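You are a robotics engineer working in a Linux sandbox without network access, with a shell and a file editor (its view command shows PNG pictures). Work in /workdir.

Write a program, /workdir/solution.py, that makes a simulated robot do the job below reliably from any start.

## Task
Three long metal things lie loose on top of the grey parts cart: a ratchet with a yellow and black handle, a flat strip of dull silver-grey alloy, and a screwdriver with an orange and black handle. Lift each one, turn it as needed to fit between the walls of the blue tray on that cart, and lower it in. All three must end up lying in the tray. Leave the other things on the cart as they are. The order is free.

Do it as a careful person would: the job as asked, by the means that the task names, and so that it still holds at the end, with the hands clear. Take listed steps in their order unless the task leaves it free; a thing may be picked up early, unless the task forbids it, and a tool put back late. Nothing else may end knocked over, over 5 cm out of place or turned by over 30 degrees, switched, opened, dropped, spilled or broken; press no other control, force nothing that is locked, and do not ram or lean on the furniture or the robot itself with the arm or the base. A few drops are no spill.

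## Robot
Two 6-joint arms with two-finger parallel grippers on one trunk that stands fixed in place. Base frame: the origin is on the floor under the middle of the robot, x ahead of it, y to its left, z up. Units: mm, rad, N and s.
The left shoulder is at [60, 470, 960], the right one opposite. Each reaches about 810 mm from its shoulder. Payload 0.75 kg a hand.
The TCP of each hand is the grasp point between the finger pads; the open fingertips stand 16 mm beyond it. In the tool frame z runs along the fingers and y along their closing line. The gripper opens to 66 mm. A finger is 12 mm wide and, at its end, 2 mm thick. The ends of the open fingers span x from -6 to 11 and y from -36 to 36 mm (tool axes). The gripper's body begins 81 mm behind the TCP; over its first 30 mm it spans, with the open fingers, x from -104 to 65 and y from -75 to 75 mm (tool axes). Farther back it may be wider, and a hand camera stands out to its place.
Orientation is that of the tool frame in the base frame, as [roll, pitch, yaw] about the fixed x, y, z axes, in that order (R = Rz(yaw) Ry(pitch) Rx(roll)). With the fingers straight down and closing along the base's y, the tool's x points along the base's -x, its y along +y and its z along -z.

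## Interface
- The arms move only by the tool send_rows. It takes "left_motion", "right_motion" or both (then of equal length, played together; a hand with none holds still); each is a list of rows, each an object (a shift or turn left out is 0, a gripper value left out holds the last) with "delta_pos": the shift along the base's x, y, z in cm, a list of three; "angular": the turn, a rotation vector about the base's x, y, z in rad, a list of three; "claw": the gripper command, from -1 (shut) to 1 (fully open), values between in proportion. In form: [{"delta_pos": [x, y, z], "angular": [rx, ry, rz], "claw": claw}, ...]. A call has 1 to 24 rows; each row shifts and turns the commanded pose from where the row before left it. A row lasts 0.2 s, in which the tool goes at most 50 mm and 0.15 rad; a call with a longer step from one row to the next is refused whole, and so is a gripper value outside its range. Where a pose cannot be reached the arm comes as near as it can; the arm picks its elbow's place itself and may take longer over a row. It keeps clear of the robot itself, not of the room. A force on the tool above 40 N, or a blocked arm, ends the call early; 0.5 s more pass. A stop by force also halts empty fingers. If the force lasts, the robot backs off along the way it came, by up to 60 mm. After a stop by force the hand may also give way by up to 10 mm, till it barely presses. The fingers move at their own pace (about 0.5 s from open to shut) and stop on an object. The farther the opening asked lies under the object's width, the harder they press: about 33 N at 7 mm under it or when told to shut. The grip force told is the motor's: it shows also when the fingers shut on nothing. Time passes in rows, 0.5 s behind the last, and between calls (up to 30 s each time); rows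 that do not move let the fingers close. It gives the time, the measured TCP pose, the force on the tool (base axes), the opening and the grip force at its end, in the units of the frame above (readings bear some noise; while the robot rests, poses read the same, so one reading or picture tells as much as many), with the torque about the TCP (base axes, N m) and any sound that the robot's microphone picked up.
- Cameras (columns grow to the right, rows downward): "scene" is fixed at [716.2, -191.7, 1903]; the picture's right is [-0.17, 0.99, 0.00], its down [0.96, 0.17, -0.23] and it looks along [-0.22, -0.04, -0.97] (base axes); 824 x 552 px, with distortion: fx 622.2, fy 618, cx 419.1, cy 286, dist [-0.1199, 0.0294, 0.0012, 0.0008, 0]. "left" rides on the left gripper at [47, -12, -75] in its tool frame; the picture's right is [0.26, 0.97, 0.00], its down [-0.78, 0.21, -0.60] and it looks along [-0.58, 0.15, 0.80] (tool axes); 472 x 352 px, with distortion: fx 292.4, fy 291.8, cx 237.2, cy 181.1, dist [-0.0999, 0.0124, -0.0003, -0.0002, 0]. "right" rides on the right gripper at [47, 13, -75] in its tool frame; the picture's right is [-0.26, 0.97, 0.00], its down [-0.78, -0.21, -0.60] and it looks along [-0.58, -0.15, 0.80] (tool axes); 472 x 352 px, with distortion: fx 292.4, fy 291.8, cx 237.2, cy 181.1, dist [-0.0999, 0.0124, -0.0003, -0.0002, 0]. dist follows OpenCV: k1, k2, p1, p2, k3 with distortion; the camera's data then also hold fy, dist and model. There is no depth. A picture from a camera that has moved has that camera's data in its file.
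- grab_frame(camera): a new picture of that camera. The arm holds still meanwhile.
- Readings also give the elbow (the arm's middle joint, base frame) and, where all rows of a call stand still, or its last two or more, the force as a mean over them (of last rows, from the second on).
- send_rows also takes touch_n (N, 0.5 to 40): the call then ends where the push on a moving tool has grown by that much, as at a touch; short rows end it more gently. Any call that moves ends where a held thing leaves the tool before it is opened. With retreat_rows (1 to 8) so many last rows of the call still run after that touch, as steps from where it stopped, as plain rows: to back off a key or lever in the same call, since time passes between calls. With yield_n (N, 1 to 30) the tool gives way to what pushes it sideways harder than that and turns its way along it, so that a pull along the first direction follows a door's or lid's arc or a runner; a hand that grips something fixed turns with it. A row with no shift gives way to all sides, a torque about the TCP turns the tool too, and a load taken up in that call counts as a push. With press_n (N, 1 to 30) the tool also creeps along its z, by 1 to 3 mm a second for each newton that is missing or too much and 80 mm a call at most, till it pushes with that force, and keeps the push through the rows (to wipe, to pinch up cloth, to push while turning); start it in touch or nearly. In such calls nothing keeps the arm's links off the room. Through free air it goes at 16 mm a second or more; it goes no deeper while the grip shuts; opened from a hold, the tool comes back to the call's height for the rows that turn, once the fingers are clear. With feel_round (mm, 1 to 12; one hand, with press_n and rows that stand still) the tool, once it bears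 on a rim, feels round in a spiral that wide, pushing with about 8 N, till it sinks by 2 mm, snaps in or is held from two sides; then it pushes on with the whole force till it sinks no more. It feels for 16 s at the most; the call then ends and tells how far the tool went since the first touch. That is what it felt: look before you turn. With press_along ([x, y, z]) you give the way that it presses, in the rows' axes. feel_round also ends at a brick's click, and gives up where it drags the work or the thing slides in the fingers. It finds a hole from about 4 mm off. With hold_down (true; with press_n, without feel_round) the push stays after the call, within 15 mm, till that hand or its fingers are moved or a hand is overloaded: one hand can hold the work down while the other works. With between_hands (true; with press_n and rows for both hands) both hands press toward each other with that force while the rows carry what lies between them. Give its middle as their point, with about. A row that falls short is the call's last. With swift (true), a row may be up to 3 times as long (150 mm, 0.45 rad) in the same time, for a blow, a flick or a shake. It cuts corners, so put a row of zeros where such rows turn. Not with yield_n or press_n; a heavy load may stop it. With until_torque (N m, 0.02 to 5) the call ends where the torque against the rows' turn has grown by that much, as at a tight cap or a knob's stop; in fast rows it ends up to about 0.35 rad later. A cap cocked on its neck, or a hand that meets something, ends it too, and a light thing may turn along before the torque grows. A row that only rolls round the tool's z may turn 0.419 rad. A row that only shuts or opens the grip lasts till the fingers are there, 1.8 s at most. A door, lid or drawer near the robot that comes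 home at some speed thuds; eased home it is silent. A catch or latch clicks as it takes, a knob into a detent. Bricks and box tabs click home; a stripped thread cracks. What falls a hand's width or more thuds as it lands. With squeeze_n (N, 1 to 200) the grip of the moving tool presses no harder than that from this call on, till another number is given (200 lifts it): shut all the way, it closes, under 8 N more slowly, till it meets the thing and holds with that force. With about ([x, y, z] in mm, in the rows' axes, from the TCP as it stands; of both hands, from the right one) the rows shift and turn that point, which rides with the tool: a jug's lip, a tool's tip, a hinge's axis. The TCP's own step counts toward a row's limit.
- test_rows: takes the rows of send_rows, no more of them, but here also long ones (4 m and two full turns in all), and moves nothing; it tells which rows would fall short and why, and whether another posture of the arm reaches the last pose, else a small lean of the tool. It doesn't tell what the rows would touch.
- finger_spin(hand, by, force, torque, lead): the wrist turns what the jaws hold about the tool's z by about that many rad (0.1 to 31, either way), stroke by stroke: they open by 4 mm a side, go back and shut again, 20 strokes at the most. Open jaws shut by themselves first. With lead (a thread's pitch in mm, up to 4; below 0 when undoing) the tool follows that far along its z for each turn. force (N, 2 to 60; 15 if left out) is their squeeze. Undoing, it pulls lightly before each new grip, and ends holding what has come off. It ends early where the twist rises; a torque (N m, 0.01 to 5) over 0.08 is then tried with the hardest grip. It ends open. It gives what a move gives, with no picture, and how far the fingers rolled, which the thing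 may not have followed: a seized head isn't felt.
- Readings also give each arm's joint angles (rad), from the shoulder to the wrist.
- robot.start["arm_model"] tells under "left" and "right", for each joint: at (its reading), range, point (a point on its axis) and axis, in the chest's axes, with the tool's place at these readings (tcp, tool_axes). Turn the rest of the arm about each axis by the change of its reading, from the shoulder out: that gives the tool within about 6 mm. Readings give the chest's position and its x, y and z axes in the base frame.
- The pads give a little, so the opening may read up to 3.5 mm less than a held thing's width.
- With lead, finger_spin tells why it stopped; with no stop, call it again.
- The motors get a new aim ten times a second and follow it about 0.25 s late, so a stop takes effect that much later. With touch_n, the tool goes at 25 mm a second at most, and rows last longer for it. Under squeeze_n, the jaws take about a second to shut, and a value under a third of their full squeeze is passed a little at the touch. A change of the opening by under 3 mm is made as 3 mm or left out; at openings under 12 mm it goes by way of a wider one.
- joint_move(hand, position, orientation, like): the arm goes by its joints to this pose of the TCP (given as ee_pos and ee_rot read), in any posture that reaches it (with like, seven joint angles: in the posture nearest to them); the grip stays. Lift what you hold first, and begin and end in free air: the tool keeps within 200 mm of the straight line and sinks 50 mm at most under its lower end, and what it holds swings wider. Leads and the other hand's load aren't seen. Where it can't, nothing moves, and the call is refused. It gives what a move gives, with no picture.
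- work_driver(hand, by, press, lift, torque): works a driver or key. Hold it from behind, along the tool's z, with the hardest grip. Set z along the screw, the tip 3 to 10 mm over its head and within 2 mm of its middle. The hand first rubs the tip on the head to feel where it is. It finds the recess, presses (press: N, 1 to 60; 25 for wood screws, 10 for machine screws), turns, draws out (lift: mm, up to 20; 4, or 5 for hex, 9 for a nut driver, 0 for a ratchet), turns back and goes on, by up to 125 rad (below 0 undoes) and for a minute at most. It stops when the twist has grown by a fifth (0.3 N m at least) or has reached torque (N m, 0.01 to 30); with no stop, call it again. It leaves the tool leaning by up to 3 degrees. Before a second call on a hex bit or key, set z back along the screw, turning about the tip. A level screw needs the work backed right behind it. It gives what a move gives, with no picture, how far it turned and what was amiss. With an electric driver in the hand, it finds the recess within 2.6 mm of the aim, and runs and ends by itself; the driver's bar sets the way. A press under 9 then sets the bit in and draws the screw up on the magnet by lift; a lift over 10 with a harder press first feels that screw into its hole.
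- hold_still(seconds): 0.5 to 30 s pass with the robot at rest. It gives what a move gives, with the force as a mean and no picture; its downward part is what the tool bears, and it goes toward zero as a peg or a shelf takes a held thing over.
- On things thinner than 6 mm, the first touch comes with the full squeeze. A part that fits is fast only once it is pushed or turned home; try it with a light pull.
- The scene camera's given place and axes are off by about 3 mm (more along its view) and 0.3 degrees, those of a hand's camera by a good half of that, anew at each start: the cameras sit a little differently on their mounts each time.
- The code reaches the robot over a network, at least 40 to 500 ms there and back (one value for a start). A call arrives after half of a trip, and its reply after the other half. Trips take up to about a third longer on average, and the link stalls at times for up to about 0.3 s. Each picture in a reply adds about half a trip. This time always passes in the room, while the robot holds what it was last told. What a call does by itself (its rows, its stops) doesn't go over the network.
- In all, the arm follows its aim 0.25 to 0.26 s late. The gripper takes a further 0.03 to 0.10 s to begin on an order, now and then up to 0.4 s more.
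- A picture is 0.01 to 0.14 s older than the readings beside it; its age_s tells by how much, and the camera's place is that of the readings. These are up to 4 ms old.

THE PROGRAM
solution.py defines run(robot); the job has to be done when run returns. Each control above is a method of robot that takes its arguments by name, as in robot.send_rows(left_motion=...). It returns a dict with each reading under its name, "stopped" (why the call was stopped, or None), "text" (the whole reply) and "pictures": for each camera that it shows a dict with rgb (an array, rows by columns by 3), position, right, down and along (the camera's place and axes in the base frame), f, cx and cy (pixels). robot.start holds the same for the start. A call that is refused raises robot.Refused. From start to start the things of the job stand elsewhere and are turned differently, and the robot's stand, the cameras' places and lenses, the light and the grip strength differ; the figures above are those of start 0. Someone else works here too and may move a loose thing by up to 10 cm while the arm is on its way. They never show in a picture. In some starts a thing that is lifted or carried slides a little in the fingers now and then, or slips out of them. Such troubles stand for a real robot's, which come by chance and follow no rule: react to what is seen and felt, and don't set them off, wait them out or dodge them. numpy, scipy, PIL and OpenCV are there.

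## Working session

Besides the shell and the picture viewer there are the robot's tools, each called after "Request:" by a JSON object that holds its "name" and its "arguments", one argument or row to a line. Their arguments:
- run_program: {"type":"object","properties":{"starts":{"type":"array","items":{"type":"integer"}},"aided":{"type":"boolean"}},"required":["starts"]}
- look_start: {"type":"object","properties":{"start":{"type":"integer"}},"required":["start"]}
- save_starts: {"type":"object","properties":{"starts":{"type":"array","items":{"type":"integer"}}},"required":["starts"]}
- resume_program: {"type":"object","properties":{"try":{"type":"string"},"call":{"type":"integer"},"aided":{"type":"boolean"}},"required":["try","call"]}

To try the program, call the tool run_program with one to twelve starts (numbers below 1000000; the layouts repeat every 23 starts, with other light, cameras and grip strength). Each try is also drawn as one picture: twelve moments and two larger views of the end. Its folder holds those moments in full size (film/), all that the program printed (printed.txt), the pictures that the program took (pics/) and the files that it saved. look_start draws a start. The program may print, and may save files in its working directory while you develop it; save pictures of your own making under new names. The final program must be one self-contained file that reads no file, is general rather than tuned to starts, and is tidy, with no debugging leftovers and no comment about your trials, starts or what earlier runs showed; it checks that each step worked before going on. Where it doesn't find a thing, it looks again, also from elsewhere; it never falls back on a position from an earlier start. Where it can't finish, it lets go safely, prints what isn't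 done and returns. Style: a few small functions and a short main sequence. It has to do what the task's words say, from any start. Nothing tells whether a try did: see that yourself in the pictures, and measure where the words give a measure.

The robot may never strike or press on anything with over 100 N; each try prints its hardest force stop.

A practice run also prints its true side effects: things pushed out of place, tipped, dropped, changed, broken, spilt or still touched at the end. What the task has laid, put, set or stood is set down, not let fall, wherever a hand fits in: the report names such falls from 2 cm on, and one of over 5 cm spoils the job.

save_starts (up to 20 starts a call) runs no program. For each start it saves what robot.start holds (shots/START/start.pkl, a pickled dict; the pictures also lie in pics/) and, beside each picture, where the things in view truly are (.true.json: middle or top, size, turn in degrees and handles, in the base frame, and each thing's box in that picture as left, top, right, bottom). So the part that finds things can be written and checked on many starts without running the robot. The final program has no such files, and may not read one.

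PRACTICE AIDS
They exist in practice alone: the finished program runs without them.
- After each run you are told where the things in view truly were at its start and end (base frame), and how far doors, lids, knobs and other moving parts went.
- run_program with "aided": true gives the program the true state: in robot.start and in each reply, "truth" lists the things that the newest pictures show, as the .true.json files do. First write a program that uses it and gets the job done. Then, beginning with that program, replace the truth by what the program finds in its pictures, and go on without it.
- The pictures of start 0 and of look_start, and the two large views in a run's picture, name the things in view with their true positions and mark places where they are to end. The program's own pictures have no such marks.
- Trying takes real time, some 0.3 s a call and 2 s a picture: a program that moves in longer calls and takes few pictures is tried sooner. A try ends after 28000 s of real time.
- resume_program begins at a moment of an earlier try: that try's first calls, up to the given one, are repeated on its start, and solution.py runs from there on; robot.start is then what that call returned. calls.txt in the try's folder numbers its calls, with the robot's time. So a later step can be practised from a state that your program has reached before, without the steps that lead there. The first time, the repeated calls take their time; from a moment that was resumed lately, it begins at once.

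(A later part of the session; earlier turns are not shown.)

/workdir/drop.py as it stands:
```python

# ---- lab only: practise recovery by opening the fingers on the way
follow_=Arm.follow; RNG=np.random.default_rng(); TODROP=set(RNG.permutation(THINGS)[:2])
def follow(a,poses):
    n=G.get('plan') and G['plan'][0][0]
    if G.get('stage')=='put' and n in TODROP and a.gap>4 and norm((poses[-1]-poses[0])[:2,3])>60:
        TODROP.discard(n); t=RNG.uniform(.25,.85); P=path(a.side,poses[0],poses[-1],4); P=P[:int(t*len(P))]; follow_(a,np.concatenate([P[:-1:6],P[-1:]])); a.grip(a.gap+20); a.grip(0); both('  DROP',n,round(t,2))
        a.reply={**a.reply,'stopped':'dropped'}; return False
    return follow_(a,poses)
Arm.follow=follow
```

```bash
cd /workdir && ls && cat mk.sh && wc -l vision.py arm.py plan.py main.py model.py debug.py drop.py
```

```text
a.txt
a2.txt
arm.py
b.txt
b2.txt
cal.py
core.py
cue.py
data.py
debug.py
desc.py
dim.py
dr.py
drop.py
ed.py
fr.py
fr2.py
ft.py
ft2.py
ft3.py
fv.py
geo.py
jf.py
kf.py
kf.sh
kf2.py
kf3.py
lab2.py
lablib.py
ld.py
main.py
mc.py
mk.sh
model.py
mv.py
mv2.py
ov.py
p.out
ph.py
pics
plan.py
prof.py
r.png
r2.png
reach.py
rect.py
runs
sg.py
shape.py
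shots
show.py
solution.py
st.py
start0
sv.py
t10.py
t11.py
t2.py
t3.py
t4.py
t5.py
t6.py
t7.py
t8.py
t9.py
ta.py
tb.sh
tf.py
tf2.py
th.py
tp.py
tr.sh
trace.txt
tt.py
tv.py
v010
v014
vision.py
vw.py
cat vision.py arm.py plan.py main.py > core.py
if [ "$1" = final ]; then cp core.py solution.py; else cat core.py model.py debug.py $1 > solution.py; fi
  308 vision.py
  181 arm.py
  159 plan.py
  161 main.py
    1 model.py
   74 debug.py
   10 drop.py
  894 total
```

```bash
cd /workdir && cat vision.py
```

```text
"""Puts the ratchet, the alloy strip and the screwdriver into the blue tray on the parts cart.

The scene camera maps the cart. A search over grasps and lanes of the tray finds what the arms
can reach without touching a wall. The hand camera corrects the soft arm at each pick and place.
Units are mm and rad; a pose is a 4 x 4 matrix in the base frame.
"""
import itertools
from collections import namedtuple
from operator import attrgetter

import cv2
import numpy as np
from scipy.fft import fft2, ifft2
from scipy.ndimage import gaussian_filter, gaussian_filter1d
from scipy.spatial.transform import Rotation

# ---------------------------------------------------------------- poses


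def pose(position=(0, 0, 0), turn=(0, 0, 0)):
    """The pose with this position and rotation vector. Arrays among their numbers give a stack of poses."""
    numbers = np.stack(np.broadcast_arrays(*position, *turn), -1).astype(float)
    matrix = np.tile(np.eye(4), numbers.shape[:-1] + (1, 1))
    matrix[..., :3, :3] = Rotation.from_rotvec(numbers[..., 3:]).as_matrix()
    matrix[..., :3, 3] = numbers[..., :3]
    return matrix


def apply(matrix, points):
    return np.asarray(points) @ np.swapaxes(matrix[..., :3, :3], -1, -2) + matrix[..., None, :3, 3]


def offset(start, end):
    """The shift and the turn, in the base's axes, that lead from one pose to another."""
    return np.r_[(end - start)[:3, 3], Rotation.from_matrix(end[:3, :3] @ start[:3, :3].T).as_rotvec()]


def displaced(start, change):
    """The pose to which such an offset leads."""
    return pose(start[:3, 3] + change[:3], change[3:]) @ pose(-start[:3, 3]) @ start


def raised(matrix, height):
    return pose((0, 0, height)) @ matrix


inv, norm = np.linalg.inv, np.linalg.norm

# ---------------------------------------------------------------- shapes

TOP = 788  # height of the cart's top
FULL_GAP = 66


def slab(half_x, half_y, heights, radius=0.5):
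    """The corners of an upright box with rounded sides."""
    angle = np.linspace(0, np.pi / 2, 4)
    return np.array([(sx * (half_x - radius + radius * np.cos(a)), sy * (half_y - radius + radius * np.sin(a)), z)
                     for sx in (-1, 1) for sy in (-1, 1) for a in angle for z in heights])


def rod(profile, flatness=1.0, squareness=2.0):
    """Points on a round body along x, given as (x, radius) pairs."""
    angle = np.linspace(0, 2 * np.pi, 16, endpoint=False)
    ring = np.c_[np.cos(angle), np.sin(angle)]
    ring /= norm(ring, squareness, axis=1, keepdims=True)
    return np.array([(x, r * y, flatness * r * z) for x, r in profile for y, z in ring])


def fingers(gap, sections):
    """The corners of both fingers in the tool frame, from so many of their cross sections."""
    shape = [(16, (-1.7, 8), (0, 2.2)), (-15, (-11.4, 14.8), (2.3, 13.8)),
             (-42, (-20, 25), (4, 26)), (-65, (-23, 30), (6, 28))]
    return [np.array([(x, side * (gap / 2 + y), z) for z, xs, ys in shape[:sections] for x in xs for y in ys])
            for side in (-1, 1)]


# A body's x runs along it, and its origin rests that high over the cart's top. Its parts are convex,
# each with the cue by which its outline stands out in a picture. The key cue tells that it is there.
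Body = namedtuple('Body', 'rest key parts')
BODIES = {
    'fingertips': Body(0, 'dark', [('dark', finger) for finger in fingers(FULL_GAP, 2)]),
    'cart': Body(0, 'dark', [('dark', slab(293, 213, [32])), ('edge', slab(300, 220, [32]))]),
    'tray': Body(0, 'blue', [('blue', slab(130, 90, [44], 12)), ('blue', slab(129.5, 89.5, [2, 44], 12))]),
    'strip': Body(7, 'bright', [('bright', slab(109, 14.7, [6.5]))]),
    'ratchet': Body(12, 'yellow', [
        ('yellow', rod([(-99.5, 6), (-96, 12), (-89, 15), (-78, 15)], 0.82, 3)),
        ('dark', rod([(-78, 15), (-45, 15), (-20, 11.5)], 0.82, 3)),
        ('yellow', rod([(-20, 11.5), (-5, 12.3), (2, 11), (5, 8)], 0.82, 3)),
        ('edge', rod([(5, 7.3), (68, 7.3)], 0.6)),
        ('edge', slab(17, 17, [-9, 8], 17) + (83, 0, 0))]),
    'screwdriver': Body(15, 'orange', [
        ('orange', rod([(-102, 7), (-98, 14), (-91, 17), (-80, 17)], 0.9)),
        ('dark', rod([(-80, 17), (-50, 16.5), (-22, 12.3)], 0.9)),
        ('orange', rod([(-22, 12.3), (-9, 13.5), (-2, 12), (2, 8)], 0.9)),
        ('bright', rod([(2, 2.5), (89, 2.5)])),
        ('dark', rod([(89, 2.8), (102, 2.5)]))]),
}
THINGS = ('strip', 'ratchet', 'screwdriver')

# ---------------------------------------------------------------- seeing


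class View:
    """A picture with its camera, and for each cue the direction of its edges as complex numbers."""

    def __init__(self, picture):
        self.picture = picture
        self.eye = np.asarray(picture['position'], float)
        self.axes = np.array([picture['right'], picture['down'], picture['along']], float)
        smooth = cv2.GaussianBlur(np.asarray(picture['rgb'], np.float32), (0, 0), 0.8)
        r, g, b = (smooth + 12).transpose(2, 0, 1)
        light = cv2.GaussianBlur(np.maximum(r, b), (0, 0), 4)
        planes = {'bright': r, 'dark': -np.maximum(r, b), 'blue': np.maximum(b - 1.15 * r, 0),
                  'warm': np.maximum(r - 1.2 * b, 0)}
        self.edges = {}
        for cue, plane in planes.items():
            slope = (cv2.Sobel(plane, -1, 1, 0) + 1j * cv2.Sobel(plane, -1, 0, 1)) / 8
            self.edges[cue] = slope / np.hypot(cv2.dilate(abs(slope), np.ones((3, 3))), 0.025 * light)
        yellow = gaussian_filter(planes['warm'] ** 2 * (g - 0.53 * r - 0.47 * b), 2) > 0
        self.edges['yellow'], self.edges['orange'] = self.edges['warm'] * yellow, self.edges['warm'] * ~yellow
        doubled = self.edges['bright'] ** 2
        self.edges['edge'] = doubled - gaussian_filter(doubled, 5)
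        self.visible = np.ones(r.shape, np.uint8)

    def move(self, motion):
        self.eye, self.axes = apply(motion, [self.eye])[0], self.axes @ motion[:3, :3].T

    def project(self, points):
        """Pixels as column + i row; nan for what is far out of view."""
        x, y, z = np.moveaxis((points - self.eye) @ self.axes.T, -1, 0)
        z = np.where(z > 0.65 * np.hypot(x, y), z, np.nan)
        x, y, lens = x / z, y / z, self.picture
        k1, k2, p1, p2, k3 = lens.get('dist', np.zeros(5))
        rr = x * x + y * y
        gain = 1 + k1 * rr + k2 * rr ** 2 + k3 * rr ** 3
        column = lens['cx'] + lens['f'] * (x * gain + 2 * p1 * x * y + p2 * (rr + 2 * x * x))
        row = lens['cy'] + lens.get('fy', lens['f']) * (y * gain + 2 * p2 * x * y + p1 * (rr + 2 * y * y))
        return column + 1j * row

    def outline(self, points, spacing=3):
        """Samples of a convex part's outline: their places, pixels and inward normals."""
        rays = points - self.eye
        flat = (rays[:, :2] / np.maximum(-rays[:, 2:], 1)).astype(np.float32)
        ring = points[cv2.convexHull(flat, returnPoints=False)[:, 0]]
        ring = np.vstack([ring, ring[:1]])
        way = np.r_[0, np.cumsum(np.linalg.norm(np.diff(ring, axis=0), axis=1))]
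        dense = np.stack([np.interp(np.arange(0, way[-1], 0.5), way, c) for c in ring.T], 1)
        pixels = self.project(dense)
        steps = np.nan_to_num(np.diff(pixels))
        keep = 1 + np.flatnonzero(np.diff(np.cumsum(abs(steps)) // spacing))
        return dense[keep], pixels[keep], -1j * steps[keep] / abs(steps[keep])

    def cover(self, points, margin):
        """A mask that is 0 where a convex part, grown by margin pixels, hides what is behind it."""
        share = np.linspace(0, 0.5, 8)[:, None, None, None]
        pixels = self.project(points[:, None] * share + points * (1 - share)).ravel()
        pixels = pixels[np.isfinite(pixels)]
        mask = np.ones_like(self.visible)
        if len(pixels):
            cv2.fillConvexPoly(mask, cv2.convexHull(np.c_[pixels.real, pixels.imag].astype(np.int32)), 0)
        return (cv2.erode if margin > 0 else cv2.dilate)(mask, np.ones((2 * abs(margin) + 1,) * 2))

    def hide(self, place, parts, margin):
        for part in parts:
            self.visible &= self.cover(apply(place, part), margin)

    def outlines(self, poses):
        """Yields name, cue and outline samples of each part, as far as nothing hides them."""
        parts = [(name, cue, apply(place, points)) for name, place in poses.items()
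                 for cue, points in BODIES[name].parts]
        free = self.visible.copy()
        for name, cue, points in sorted(parts, key=lambda p: (p[0] not in THINGS, norm(p[2].mean(0) - self.eye))):
            spots, pixels, normals = self.outline(points)
            seen = sample(free, pixels[None])[0] > 0 if len(spots) else []
            if any(seen):
                yield name, cue, spots[seen], pixels[seen], normals[seen]
            if name in THINGS:
                free &= self.cover(points, -2)


def facing(cue, normals):
    """The cue 'edge' doubles its angles, so that it matches whichever side is the brighter."""
    return normals ** 2 if cue == 'edge' else normals


def sample(image, pixels):
    """An image's values at these pixels, 0 outside it."""
    if np.iscomplexobj(image):
        return sample(image.real, pixels) + 1j * sample(image.imag, pixels)
    return cv2.remap(np.ascontiguousarray(image), pixels.real.astype(np.float32),
                     pixels.imag.astype(np.float32), cv2.INTER_LINEAR)


def slide_onto_peaks(slopes, profiles, offsets, start):
    """The likeliest unit normal vector v for which each offset slopes @ (v - start) lies on a peak of its profile.

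    Runs mean shift, coarse to fine, from many guesses at once. Returns v, its covariance and the values met.
    """
    each, size = np.arange(len(slopes)), len(start)
    nearest = lambda moves: np.rint(2 * (moves @ slopes.T - offsets[0])).astype(int).clip(0, len(offsets) - 1)
    products = (slopes[:, :, None] * slopes[:, None]).reshape(-1, size * size)
    moves = np.random.default_rng(0).normal(size=(40 + len(offsets), size))
    for blur in np.r_[np.geomspace(offsets[-1] / 6, 1, 12), 1, 1, 1]:
        density, moment = (gaussian_filter1d(profiles ** 3 * factor, 2 * blur, mode='constant') + 1e-9
                           for factor in (1, offsets))
        density[:, [0, -1]] = moment[:, [0, -1]] = 1e-9
        index = nearest(moves)
        trust = 0.1 / blur ** 2 / (density[each, index] + 0.03)
        normal = ((trust * density[each, index]) @ products).reshape(-1, size, size) + np.eye(size)
        moves = np.linalg.solve(normal, ((trust * moment[each, index]) @ slopes - start)[..., None])[..., 0]
    best = np.argmax(0.1 * np.log(density[each, nearest(moves)] + 0.03).sum(1) - 0.5 * ((start + moves) ** 2).sum(1))
    return start + moves[best], inv(normal[best]), profiles[each, nearest(moves[best])]


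Fit = namedtuple('Fit', 'motion spread places match')


def fit(view, poses, pivot, spread, reaches, plays=()):
    """Moves the bodies together, about the pivot's axes, until their outlines lie on the edges seen.

    spread is the root of the covariance of the three shifts and turns. Several bodies each have a play of their own.
    There is one round for each reach, in pixels. The match tells how well each sample of a key outline fits (0 to 1).
    """
    def arrange(v):
        motion = pivot @ pose(*np.split(spread @ v[:6], 2)) @ inv(pivot)
        own = [pose(*np.split(play * six, 2)) for play, six in zip(plays, v[6:].reshape(-1, 6))] or [np.eye(4)]
        return motion, {name: motion @ poses[name] @ change for name, change in zip(poses, own)}

    v = np.zeros(6 + 6 * len(plays))
    for reach in reaches:
        offsets, places = np.arange(-reach, reach + 0.1, 0.5), arrange(v)[1]
        nudged = [arrange(v + nudge)[1] for nudge in 0.01 * np.eye(len(v))]
        owners, slopes, profiles = [''], [0 * v], [0 * offsets]
        for name, cue, spots, pixels, normals in view.outlines(places):
            edges = sample(view.edges[cue] * view.visible, pixels[:, None] + normals[:, None] * offsets)
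            moved = view.project(apply([each[name] for each in nudged] @ inv(places[name]), spots))
            profiles += list((edges / facing(cue, normals[:, None])).real)
            slopes += list(np.nan_to_num((moved - pixels) / normals).real.T / 0.01)
            owners += [name if cue == BODIES[name].key else ''] * len(spots)
        v, covariance, match = slide_onto_peaks(np.array(slopes), np.maximum(profiles, 0), offsets, v)
    motion, places = arrange(v)
    return Fit(motion, spread @ np.linalg.cholesky(covariance[:6, :6]), places,
               {name: match[np.array(owners) == name] for name in poses})


def quality(match):
    return match.sum() / max(20, len(match))


def gone(name, match):
    """Whether enough of a thing's outline is in view to tell that it is not there."""
    return len(match) > 25 and quality(match) < (0.45 if name == 'strip' else 0.2)


def settle(view, name, place, spread, *reaches):
    """Fits one body about its own axes. Returns its pose and its match."""
    found = fit(view, {name: place}, place, np.diag(spread), reaches)
    return found.places[name], found.match[name]


def slide(view, name, place, span):
    """Fits a level body that may lie this far along its length from the pose. Returns its pose and its match."""
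    def merit(found):
        return (found[1] - 0.25).sum() - norm(offset(place, found[0])[:3]) / 20

    return max((settle(view, name, place @ pose((shift, 0, 0)), (7, 7, 0, 0, 0, 0.02), 14, 5)
                for shift in range(-span, span + 1, 12)), key=merit)


def from_above(view, frame, half_size, scale=2.5):
    """The view of the same camera turned straight down, cut to a rectangle on the cart's top."""
    right, down = frame[:3, 0], -frame[:3, 1]
    along, across = np.meshgrid(*(np.arange(-h, h, scale) for h in half_size))
    points = frame[:3, 3] + along[..., None] * right + across[..., None] * down
    pixels = np.nan_to_num(view.project(points))
    rows, columns = view.visible.shape
    rgb = sample(view.picture['rgb'], pixels.real.clip(0, columns - 1) + 1j * pixels.imag.clip(0, rows - 1))
    offset = (view.eye - points[0, 0]) / scale
    above = View({'rgb': rgb, 'position': view.eye, 'right': right, 'down': down, 'along': (0, 0, -1),
                  'f': offset[2], 'cx': offset @ right, 'cy': offset @ down})
    above.visible = sample(view.visible, pixels)
    return above, points


def find(view, name, frame, half_size):
    """Searches a rectangle for a body that lies level. Returns its pose, or None if nothing there matches."""
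    body = BODIES[name]
    frame = raised(frame, body.rest)
    above, points = from_above(view, frame, half_size)
    spectra = {cue: fft2(above.edges[cue] * above.visible) * (2 if cue == body.key else 1) for cue, _ in body.parts}
    red = above.picture['rgb'][..., 0].astype(float)
    shine = cv2.erode(red, np.ones((7, 7))) / np.median(red + 1)  # tells the strip from a gap of its width
    weight = np.clip(shine - 0.7, body.key != 'bright', 1).ravel()
    peaks = []
    for yaw in np.linspace(0, np.pi * (1 if name in ('cart', 'tray', 'strip') else 2), 128, endpoint=False):
        total = 0
        for cue, part in body.parts:
            _, pixels, normals = above.outline(apply(pose(frame[:3, 3], (0, 0, yaw)), part), 1)
            pixels = np.rint(pixels - above.project(frame[:3, 3]))
            stencil = np.zeros(red.shape, np.complex64)
            np.add.at(stencil, (pixels.imag.astype(int), pixels.real.astype(int)), facing(cue, normals))
            total += spectra[cue] * fft2(stencil).conj()
        total = weight * cv2.GaussianBlur(ifft2(total).real, (0, 0), 0.7).ravel()
        peaks.append((total.max(), total.argmax(), yaw))
    _, index, yaw = max(peaks)
    place, match = slide(view, name, pose(points.reshape(-1, 3)[index], (0, 0, yaw)), 108 * (name == 'strip'))
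    return place if weight[index] * quality(match) > 0.3 else None
```

```bash
cd /workdir && cat arm.py plan.py
```

```text
# ---------------------------------------------------------------- arms

SHOULDERS = {'left': np.array([60.0, 470, 960]), 'right': np.array([60.0, -470, 960])}
ARM_LENGTH = 606   # shoulder to wrist, stretched
MAX_STRETCH = 578  # beyond it, the joints' friction reads as a force that stops the arm
HAND_LENGTH = 200  # wrist to TCP
SLACK = np.array([3, 22, 0, 9, 2.5, 4, 2.5]) / 1000  # by how much friction lets each joint trail
TOOL_ERROR = np.diag([7, 7, 6, 0.06, 0.06, 0.06])  # how far the tool usually lies from its readings
MAP_ERROR = np.array([1.5, 1.5, 1, 0.005, 0.005, 0.007])  # larger for a thing that leans
DOWNWARD = pose(turn=(0, np.pi, 0))


def both_sides(line, spacing=9):
    """Points along a broken line and along its mirror image in y."""
    points = np.vstack([np.linspace(a, b, 2 + int(norm(np.subtract(a, b)) / spacing)) for a, b in zip(line, line[1:])])
    return np.vstack([points, points * (1, -1, 1)])


# The convex parts behind the fingers, in the tool frame: their rail, and a camera on either side.
HAND = [both_sides([(-20, 75, -105), (-20, 75, -81), (-20, 0, -81), (20, 0, -81), (20, 75, -81), (20, 75, -105)], 25),
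        both_sides([(37, 25, -77), (62, 25, -77), (62, 25, -100)], 15),
        both_sides([(-20, 12, -103), (-104, 25, -103), (-110, 25, -135)], 20)]


def hand_edges(gap):
    """The outer edges of the open fingers and the hand, beginning at a fingertip."""
    tip, root = gap / 2 + 2, gap / 2 + 28
    return np.vstack([both_sides([(x, tip, 16), (back, root, -45)], 4) for x, back in ((-3, -20), (8, 27))] + HAND)


def wrist(tool):
    return tool[..., :3, 3] - HAND_LENGTH * tool[..., :3, 2]


def posture(side, tool):
    """For tool poses: the wrist's distance from the shoulder, the arm's bearing and the last joint's angle."""
    x, y, z = np.moveaxis(wrist(tool) - SHOULDERS[side], -1, 0)
    stretch, bearing = np.sqrt(x * x + y * y + z * z), np.arctan2(y, x)
    slope = np.arcsin(z / stretch) - np.arccos(np.minimum(stretch / ARM_LENGTH, 1))
    forearm = np.stack([np.cos(bearing), np.sin(bearing), np.tan(slope)], -1)
    twist = np.arctan2(-np.sum(forearm * tool[..., :3, 1], -1), -np.sum(forearm * tool[..., :3, 0], -1))
    return stretch, bearing, twist


def within_reach(side, tool, reach):
    """The tool pose, leant about its TCP toward the shoulder until the wrist is within this reach."""
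    axis = np.cross(SHOULDERS[side] - tool[:3, 3], tool[:3, 2])
    leant = [displaced(tool, np.r_[0, 0, 0, angle * axis / norm(axis)]) for angle in np.arange(0, 0.3, 0.004)]
    return next((each for each in leant if posture(side, each)[0] < reach), leant[-1])


def path(side, start, end, step):
    """Tool poses from start to end. The wrist goes straight and turns within its range."""
    spin = sum(posture(side, end)[1:]) - sum(posture(side, start)[1:])
    lean = offset(start, pose(turn=(0, 0, -spin)) @ end)[3:]
    shift = wrist(end) - wrist(start)
    count = int((norm(shift) + 300 * (abs(spin) + norm(lean))) / step) + 1
    return np.array([pose(wrist(start) + t * shift, (0, 0, t * spin)) @ pose(turn=t * lean) @ pose(-start[:3, 3])
                     @ start @ pose((0, 0, HAND_LENGTH)) for t in np.linspace(0, 1, count + 1)])


def jacobian(model, angles):
    """The tool's shift and turn for each joint's turn, at these joint angles."""
    frame, joints = np.eye(4), []
    for turn, point, axis in zip(angles - model['at'], np.array(model['point']), np.array(model['axis'])):
        joints.append((apply(frame, [point])[0], frame[:3, :3] @ axis))
        frame = frame @ pose(point, turn * axis) @ pose(-point)
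    tcp = apply(frame, [model['tcp']])[0]
    return np.array([np.r_[np.cross(axis, tcp - point), axis] for point, axis in joints]).T


def rows_for(change):
    parts = 1 + int(max(norm(change[:3]) / 45, norm(change[3:]) / 0.14))
    return parts * [{'delta_pos': (change[:3] / parts / 10).tolist(), 'angular': (change[3:] / parts).tolist()}]


class Arm:
    """One arm. Its joints trail their command, and the tool lies off the readings by an error that is seen."""

    def __init__(self, robot, side):
        self.robot, self.side, self.reply = robot, side, robot.start
        self.command, self.slack, self.reach = self.reading, np.zeros(7), MAX_STRETCH
        self.error, self.spread = np.zeros(6), np.zeros((6, 6))
        view = View(robot.start['pictures'][side])
        seen, match = settle(view, 'fingertips', self.reading, (2, 2, 2, 0, 0, 0), 25)
        self.mount = inv(seen) @ self.reading if quality(match) > 0.4 else np.eye(4)

    @property
    def reading(self):
        turn = Rotation.from_euler('xyz', self.reply[self.side + '_ee_rot']).as_rotvec()
        return pose(self.reply[self.side + '_ee_pos'], turn)

    @property
    def tool(self):
        return displaced(self.reading, self.error)

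    @property
    def gap(self):
        return self.reply[self.side + '_finger_gap']

    def send(self, rows):
        """Returns whether the rows ran to their end."""
        try:
            self.reply = self.robot.send_rows(**{self.side + '_motion': rows})
        except self.robot.Refused:
            self.reply = {**self.reply, 'stopped': 'refused'}
        if self.reply['stopped']:
            self.command, self.slack = self.reading, np.zeros(7)
        return not self.reply['stopped']

    def grip(self, gap):
        self.send([{'claw': 2 * min(gap / FULL_GAP, 1) - 1}, {'delta_pos': [0, 0, 0]}])

    def follow(self, poses):
        """Leads the readings through these poses, allowing for sag and taking up the slack of joints that reverse."""
        model, angles = self.robot.start['arm_model'][self.side], np.array(self.reply[self.side + '_joint angles'])
        effect, rows = jacobian(model, angles), []
        sag = offset(self.reading, self.command) - effect @ self.slack
        for here, there in zip(poses, poses[1:]):
            turns = np.linalg.pinv(effect) @ offset(here, there)
            angles, self.slack = angles + turns, np.clip(self.slack + 15 * turns, -SLACK, SLACK)
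            effect = jacobian(model, angles)
            command = displaced(there, sag + effect @ self.slack)
            rows += rows_for(offset(self.command, command))
            self.command = command
        return all(self.send(rows[i:i + 24]) for i in range(0, len(rows), 24))

    def steer(self, target, step=8):
        """Moves the tool to the target and returns False if it is stopped. A stretched arm tries again more bent."""
        while True:
            end = within_reach(self.side, displaced(target, -self.error), self.reach)
            poses = path(self.side, self.reading, end, step)
            if self.follow(poses):
                return True
            stretch = min(posture(self.side, poses)[0].max(), self.reach)
            if 'force' not in self.reply['stopped'] or stretch < 560:
                return False
            self.reach = stretch - 10

    def centre(self, target):
        """Steers to the target and works off the miss. Returns False if something holds the hand up."""
        for friction in (15, 8, 8):
            free = self.steer(target)
            miss = offset(target, self.tool)[:3]
            if not free or miss[2] > friction:
                return False
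            if norm(miss / (1.5, 1.5, 8)) < 1:
                break
        return norm(miss) < 12

    def park(self):
        self.error, self.reach = np.zeros(6), MAX_STRETCH
        rest = pose((300, 0.9 * SHOULDERS[self.side][1], 1060)) @ DOWNWARD
        if norm(offset(self.tool, rest)[:3]) > 40:
            self.steer(rest, 40)

    def look(self):
        """The hand camera's view, without the fingers."""
        view = View(self.robot.grab_frame(camera=self.side)['pictures'][self.side])
        view.move(self.tool @ self.mount @ inv(self.reading))
        view.hide(self.tool, fingers(self.gap, 4), 4)
        return view

    def look_from_above(self):
        """The scene camera's view, without this hand and forearm."""
        view = View(self.robot.grab_frame(camera='scene')['pictures']['scene'])
        forearm = np.vstack([slab(32, 32, (-20, 20), 32) + end for end in (wrist(self.tool), self.reply[self.side + '_elbow'])])
        view.hide(np.eye(4), [forearm], 2)
        view.hide(self.tool, HAND + fingers(self.gap, 4) + [slab(25, 35, (-50, -HAND_LENGTH))], 2)
        return view

    def locate(self, view, world, drift):
        """Updates the tool's error, which may have drifted by this share, from the hand's view of the map."""
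        spread = np.linalg.cholesky(self.spread @ self.spread.T + (drift * TOOL_ERROR) ** 2)
        plays = [MAP_ERROR * (1 + 12 * abs(place[2, 0])) for place in world.values()]
        found = fit(view, world, pose(self.tool[:3, 3]), spread, (15 + round(45 * drift), 15, 6), plays)
        self.error, self.spread = offset(self.reading, inv(found.motion) @ self.tool), found.spread
        view.move(inv(found.motion))
        return {name: inv(found.motion) @ found.places[name] for name in world}, found.match


# ---------------------------------------------------------------- planning

# A stretch of a thing that can be pinched: its middle and half length along the thing, its width, the opening
# to come with, how far the fingertips pass the thing's axis, and how far the hand may roll about that axis.
Hold = namedtuple('Hold', 'name middle leeway width opening bite roll')
LIFT_HOLDS = [Hold('strip', 0, 64, 31, 39, 3.5, 0.08), Hold('ratchet', 32, 6, 15, 28, 11, 0.25),
              Hold('screwdriver', -40, 6, 32, 42, 10, 0.25)]
PULL_HOLDS = [Hold('strip', -85, 18, 31, 39, 3.5, 0.08), Hold('strip', 85, 18, 31, 39, 3.5, 0.08),
              Hold('ratchet', -60, 25, 30, 42, 9, 0.25), Hold('ratchet', 35, 22, 15, 28, 11, 0.25),
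              Hold('screwdriver', -65, 22, 34, 44, 10, 0.25), Hold('screwdriver', 45, 30, 5, 20, 11, 0.25)]
WALLS = {'cart': (296.5, 216.5, 7, 32), 'tray': (128.5, 88.5, 3, 45)}  # half length and width, thickness, height
BLOCKS = {name: [(points.min(0), points.max(0)) for _, points in BODIES[name].parts] for name in THINGS}
TRAY_FLOOR = 4
LANES = (-46, 46, 0)
BOTH_WAYS = (0, np.pi)
HARD, HOPELESS = 55, 300  # costs of plans

# The grasp is the tool's pose in the thing's frame, the berth the thing's pose in the tray's frame.
# A plan without a berth pulls the thing to the place from which it is to be lifted.
Plan = namedtuple('Plan', 'hold side flip grasp place lane berth cost')


def clearance(points, world):
    """Each point's distance from the nearest thing or wall, negative beyond a wall as seen from the first point."""
    room = np.inf
    for name, place in world.items():
        x, y, z = np.moveaxis(apply(inv(place), points), -1, 0)
        if name in WALLS:
            half_x, half_y, thickness, height = WALLS[name]
            inside = np.minimum(half_x - abs(x), half_y - abs(y))
            side = 1 if name == 'cart' else np.sign(inside[..., :1])
            room = np.minimum(room, np.maximum(side * inside - thickness / 2, z - height))
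        for low, high in BLOCKS.get(name, ()):
            room = np.minimum(room, np.max([low[0] - x, x - high[0], abs(y) - high[1], z - high[2]], 0))
    return room


def without(world, name):
    return {key: place for key, place in world.items() if key != name}


def over_tray(world, points):
    return (abs(apply(inv(world['tray']), points))[:, :2] < (131, 91)).all()


def in_tray(world, name):
    return name in world and all(over_tray(world, apply(world[name], part)) for _, part in BODIES[name].parts)


def rested(world, name, place):
    """How a thing seen at this place lies: level, or leaning on the walls and things that it crosses."""
    balance = next(hold.middle for hold in LIFT_HOLDS if hold.name == name)
    middle = apply(place, [(balance, 0, 0)])
    floor, yaw = TOP + TRAY_FLOOR * over_tray(world, middle), np.arctan2(place[1, 0], place[0, 0])
    level = pose((*middle[0, :2], floor + BODIES[name].rest), (0, 0, yaw)) @ pose((-balance, 0, 0))
    keel = [(x, 0, 1 - high[2]) for low, high in BLOCKS[name] for x in np.arange(low[0], high[0], 2)]
    if clearance(apply(level, [(balance, 0, 0)] + keel), world).min() > -8:
        return level
    lift, pitch = np.mgrid[0:50:2, -0.5:0.51:0.02].reshape(2, -1)
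    places = level @ pose((balance, 0, lift), (0, pitch, 0)) @ pose((-balance, 0, 0))
    points = apply(places, keel)[:, :, None]
    blocked = np.minimum(clearance(points, world), points[..., 2] - floor).min((1, 2)) < 0
    return places[np.argmin(lift + abs(pitch) + 100 * blocked)]


def crowding(points, world, margin):
    """A cost that grows as the points come nearer to anything than the margin."""
    return norm(np.maximum(margin - clearance(points, world), 0), 8, axis=-1) ** 3 / (6 * margin)


def hand_cost(world, hold, side, tool):
    """The cost of tool poses at a thing: a stretched arm, a wound-up wrist, a hand lying flat or near a wall."""
    stretch, _, twist = posture(side, raised(tool, 20))
    excess = [(stretch - 535) / 22, (stretch - 568) / 4, (abs(twist) - 2) / 0.3, (0.76 + tool[..., 2, 2]) / 0.025]
    edges = apply(tool, hand_edges(hold.opening))
    return (np.maximum(excess, 0) ** 3).sum(0) + crowding(edges, without(world, hold.name), 9)


def room_cost(world, name, place):
    """The cost of poses of a thing that lie near a wall or another thing."""
    edges = both_sides([(x, high[1], -20) for low, high in BLOCKS[name] for x in (low[0], high[0])])
    return crowding(apply(place, edges), without(world, name), 14) / 2


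def grasp_for(hold, flip, choice):
    """Tool poses in a thing's frame; choice sets the place along it and the hand's pitch and roll."""
    along, pitch, roll = hold.middle + hold.leeway * np.tanh(choice[0] / 2), 0.3 * choice[1], hold.roll * choice[2]
    bite = np.minimum(hold.bite, (BODIES[hold.name].rest - hold.opening / 2 * abs(np.sin(roll))) / np.cos(roll))
    height = 16 * np.cos(pitch) + 6 * abs(np.sin(pitch)) - bite
    return (pose((along, 0, 0), (0, 0, flip)) @ pose(turn=(roll, 0, 0))
            @ pose((0, 0, height), (0, -pitch, 0)) @ DOWNWARD)


def refined(draft, size, *options):
    """Yields the cheapest plan draft(choice, *option) for each set of options, by a shrinking random search."""
    for option in itertools.product(*options):
        rng, best = np.random.default_rng(0), np.zeros((size, 12))
        for spread in np.geomspace(1.2, 0.08, 12):
            choices = np.c_[best, np.repeat(best, 8, 1) + spread * rng.normal(size=(size, 96))]
            costs = draft(choices, *option).cost + (choices ** 2).sum(0)
            best = choices[:, costs.argsort()[:12]]
        yield draft(best[:, 0], *option)._replace(cost=costs.min())


def transfers(world, hold, lane, movable=False):
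    """Plans to lift a thing into a lane of the tray: from where it lies or, if movable, from a handier place."""
    def draft(choice, side, flip, way):
        x, y, roll, pitch, yaw = (choice[3:8].T * (5, 5, 0.2, 0.025, 0.03)).T
        berth = pose((x, lane + y, TRAY_FLOOR + BODIES[name].rest), (0, 0, way + yaw)) @ pose(turn=(roll, pitch, 0))
        place = world[name] @ pose((25 * choice[8], 8 * choice[9], 0)) if movable else world[name]
        grasp, goal = grasp_for(hold, flip, choice), world['tray'] @ berth
        cost = sum(hand_cost(world, hold, side, at @ grasp) for at in (place, goal)) + room_cost(world, name, goal)
        return Plan(hold, side, flip, grasp, place, lane, berth, cost + (movable and room_cost(world, name, place)))
    name = hold.name
    return refined(draft, 8 + 2 * movable, SHOULDERS, BOTH_WAYS, BOTH_WAYS)


def pulls(world, transfer):
    """Plans to pull a thing over the cart's top to the place where this transfer begins."""
    def draft(choice, hold, side, flip):
        grasp = grasp_for(hold, flip, choice)
        cost = np.maximum(*(hand_cost(world, hold, side, at @ grasp) for at in (world[name], transfer.place)))
        return Plan(hold, side, flip, grasp, transfer.place, None, None, cost + transfer.cost)
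    name = transfer.hold.name
    return refined(draft, 3, [hold for hold in PULL_HOLDS if hold.name == name], SHOULDERS, BOTH_WAYS)


def best_plan(world, names, failed):
    """Shares out the lanes among these things. The hardest goes first, unless it is so hard that it needs room."""
    def cheapest(plans):
        """What has failed before costs more, above all if the thing still lies there."""
        return min((plan._replace(cost=plan.cost + sum(5 + 10 * (norm(plan.place - other.place) < 12)
                                                       for other in failed if other[:3] == plan[:3]))
                    for plan in plans), key=cost)

    cost = attrgetter('cost')
    best = {(hold.name, lane): cheapest(transfers(world, hold, lane))
            for hold in LIFT_HOLDS if hold.name in names for lane in LANES}
    shares = [[best[pair] for pair in zip(names, lanes)] for lanes in itertools.permutations(LANES)]
    plans = []
    for plan in min(shares, key=lambda share: sum(map(cost, share))):
        if plan.cost > 45:
            plan = min(plan, cheapest(pulls(world, cheapest(transfers(world, plan.hold, plan.lane, True)))), key=cost)
        plans.append(plan)
    return max([plan for plan in plans if plan.cost < HARD] or [min(plans, key=cost)], key=cost)


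def plan_next(world, done, failed):
    """The next plan, or None. What has slipped into the tray or onto something goes first, the topmost before all."""
    left = [name for name in world if name in THINGS and name not in done]
    level = [name for name in left if world[name][2, 3] < TOP + BODIES[name].rest + 1]
    groups = [[name] for name in reversed(left) if name not in level] + [level]
    for names in sorted(filter(None, groups), key=lambda group: sum(plan.hold.name in group for plan in failed) // 4):
        plan = best_plan(world, names, failed)
        if plan.cost < (HARD if in_tray(world, plan.hold.name) else HOPELESS):
            return plan
    return None
```

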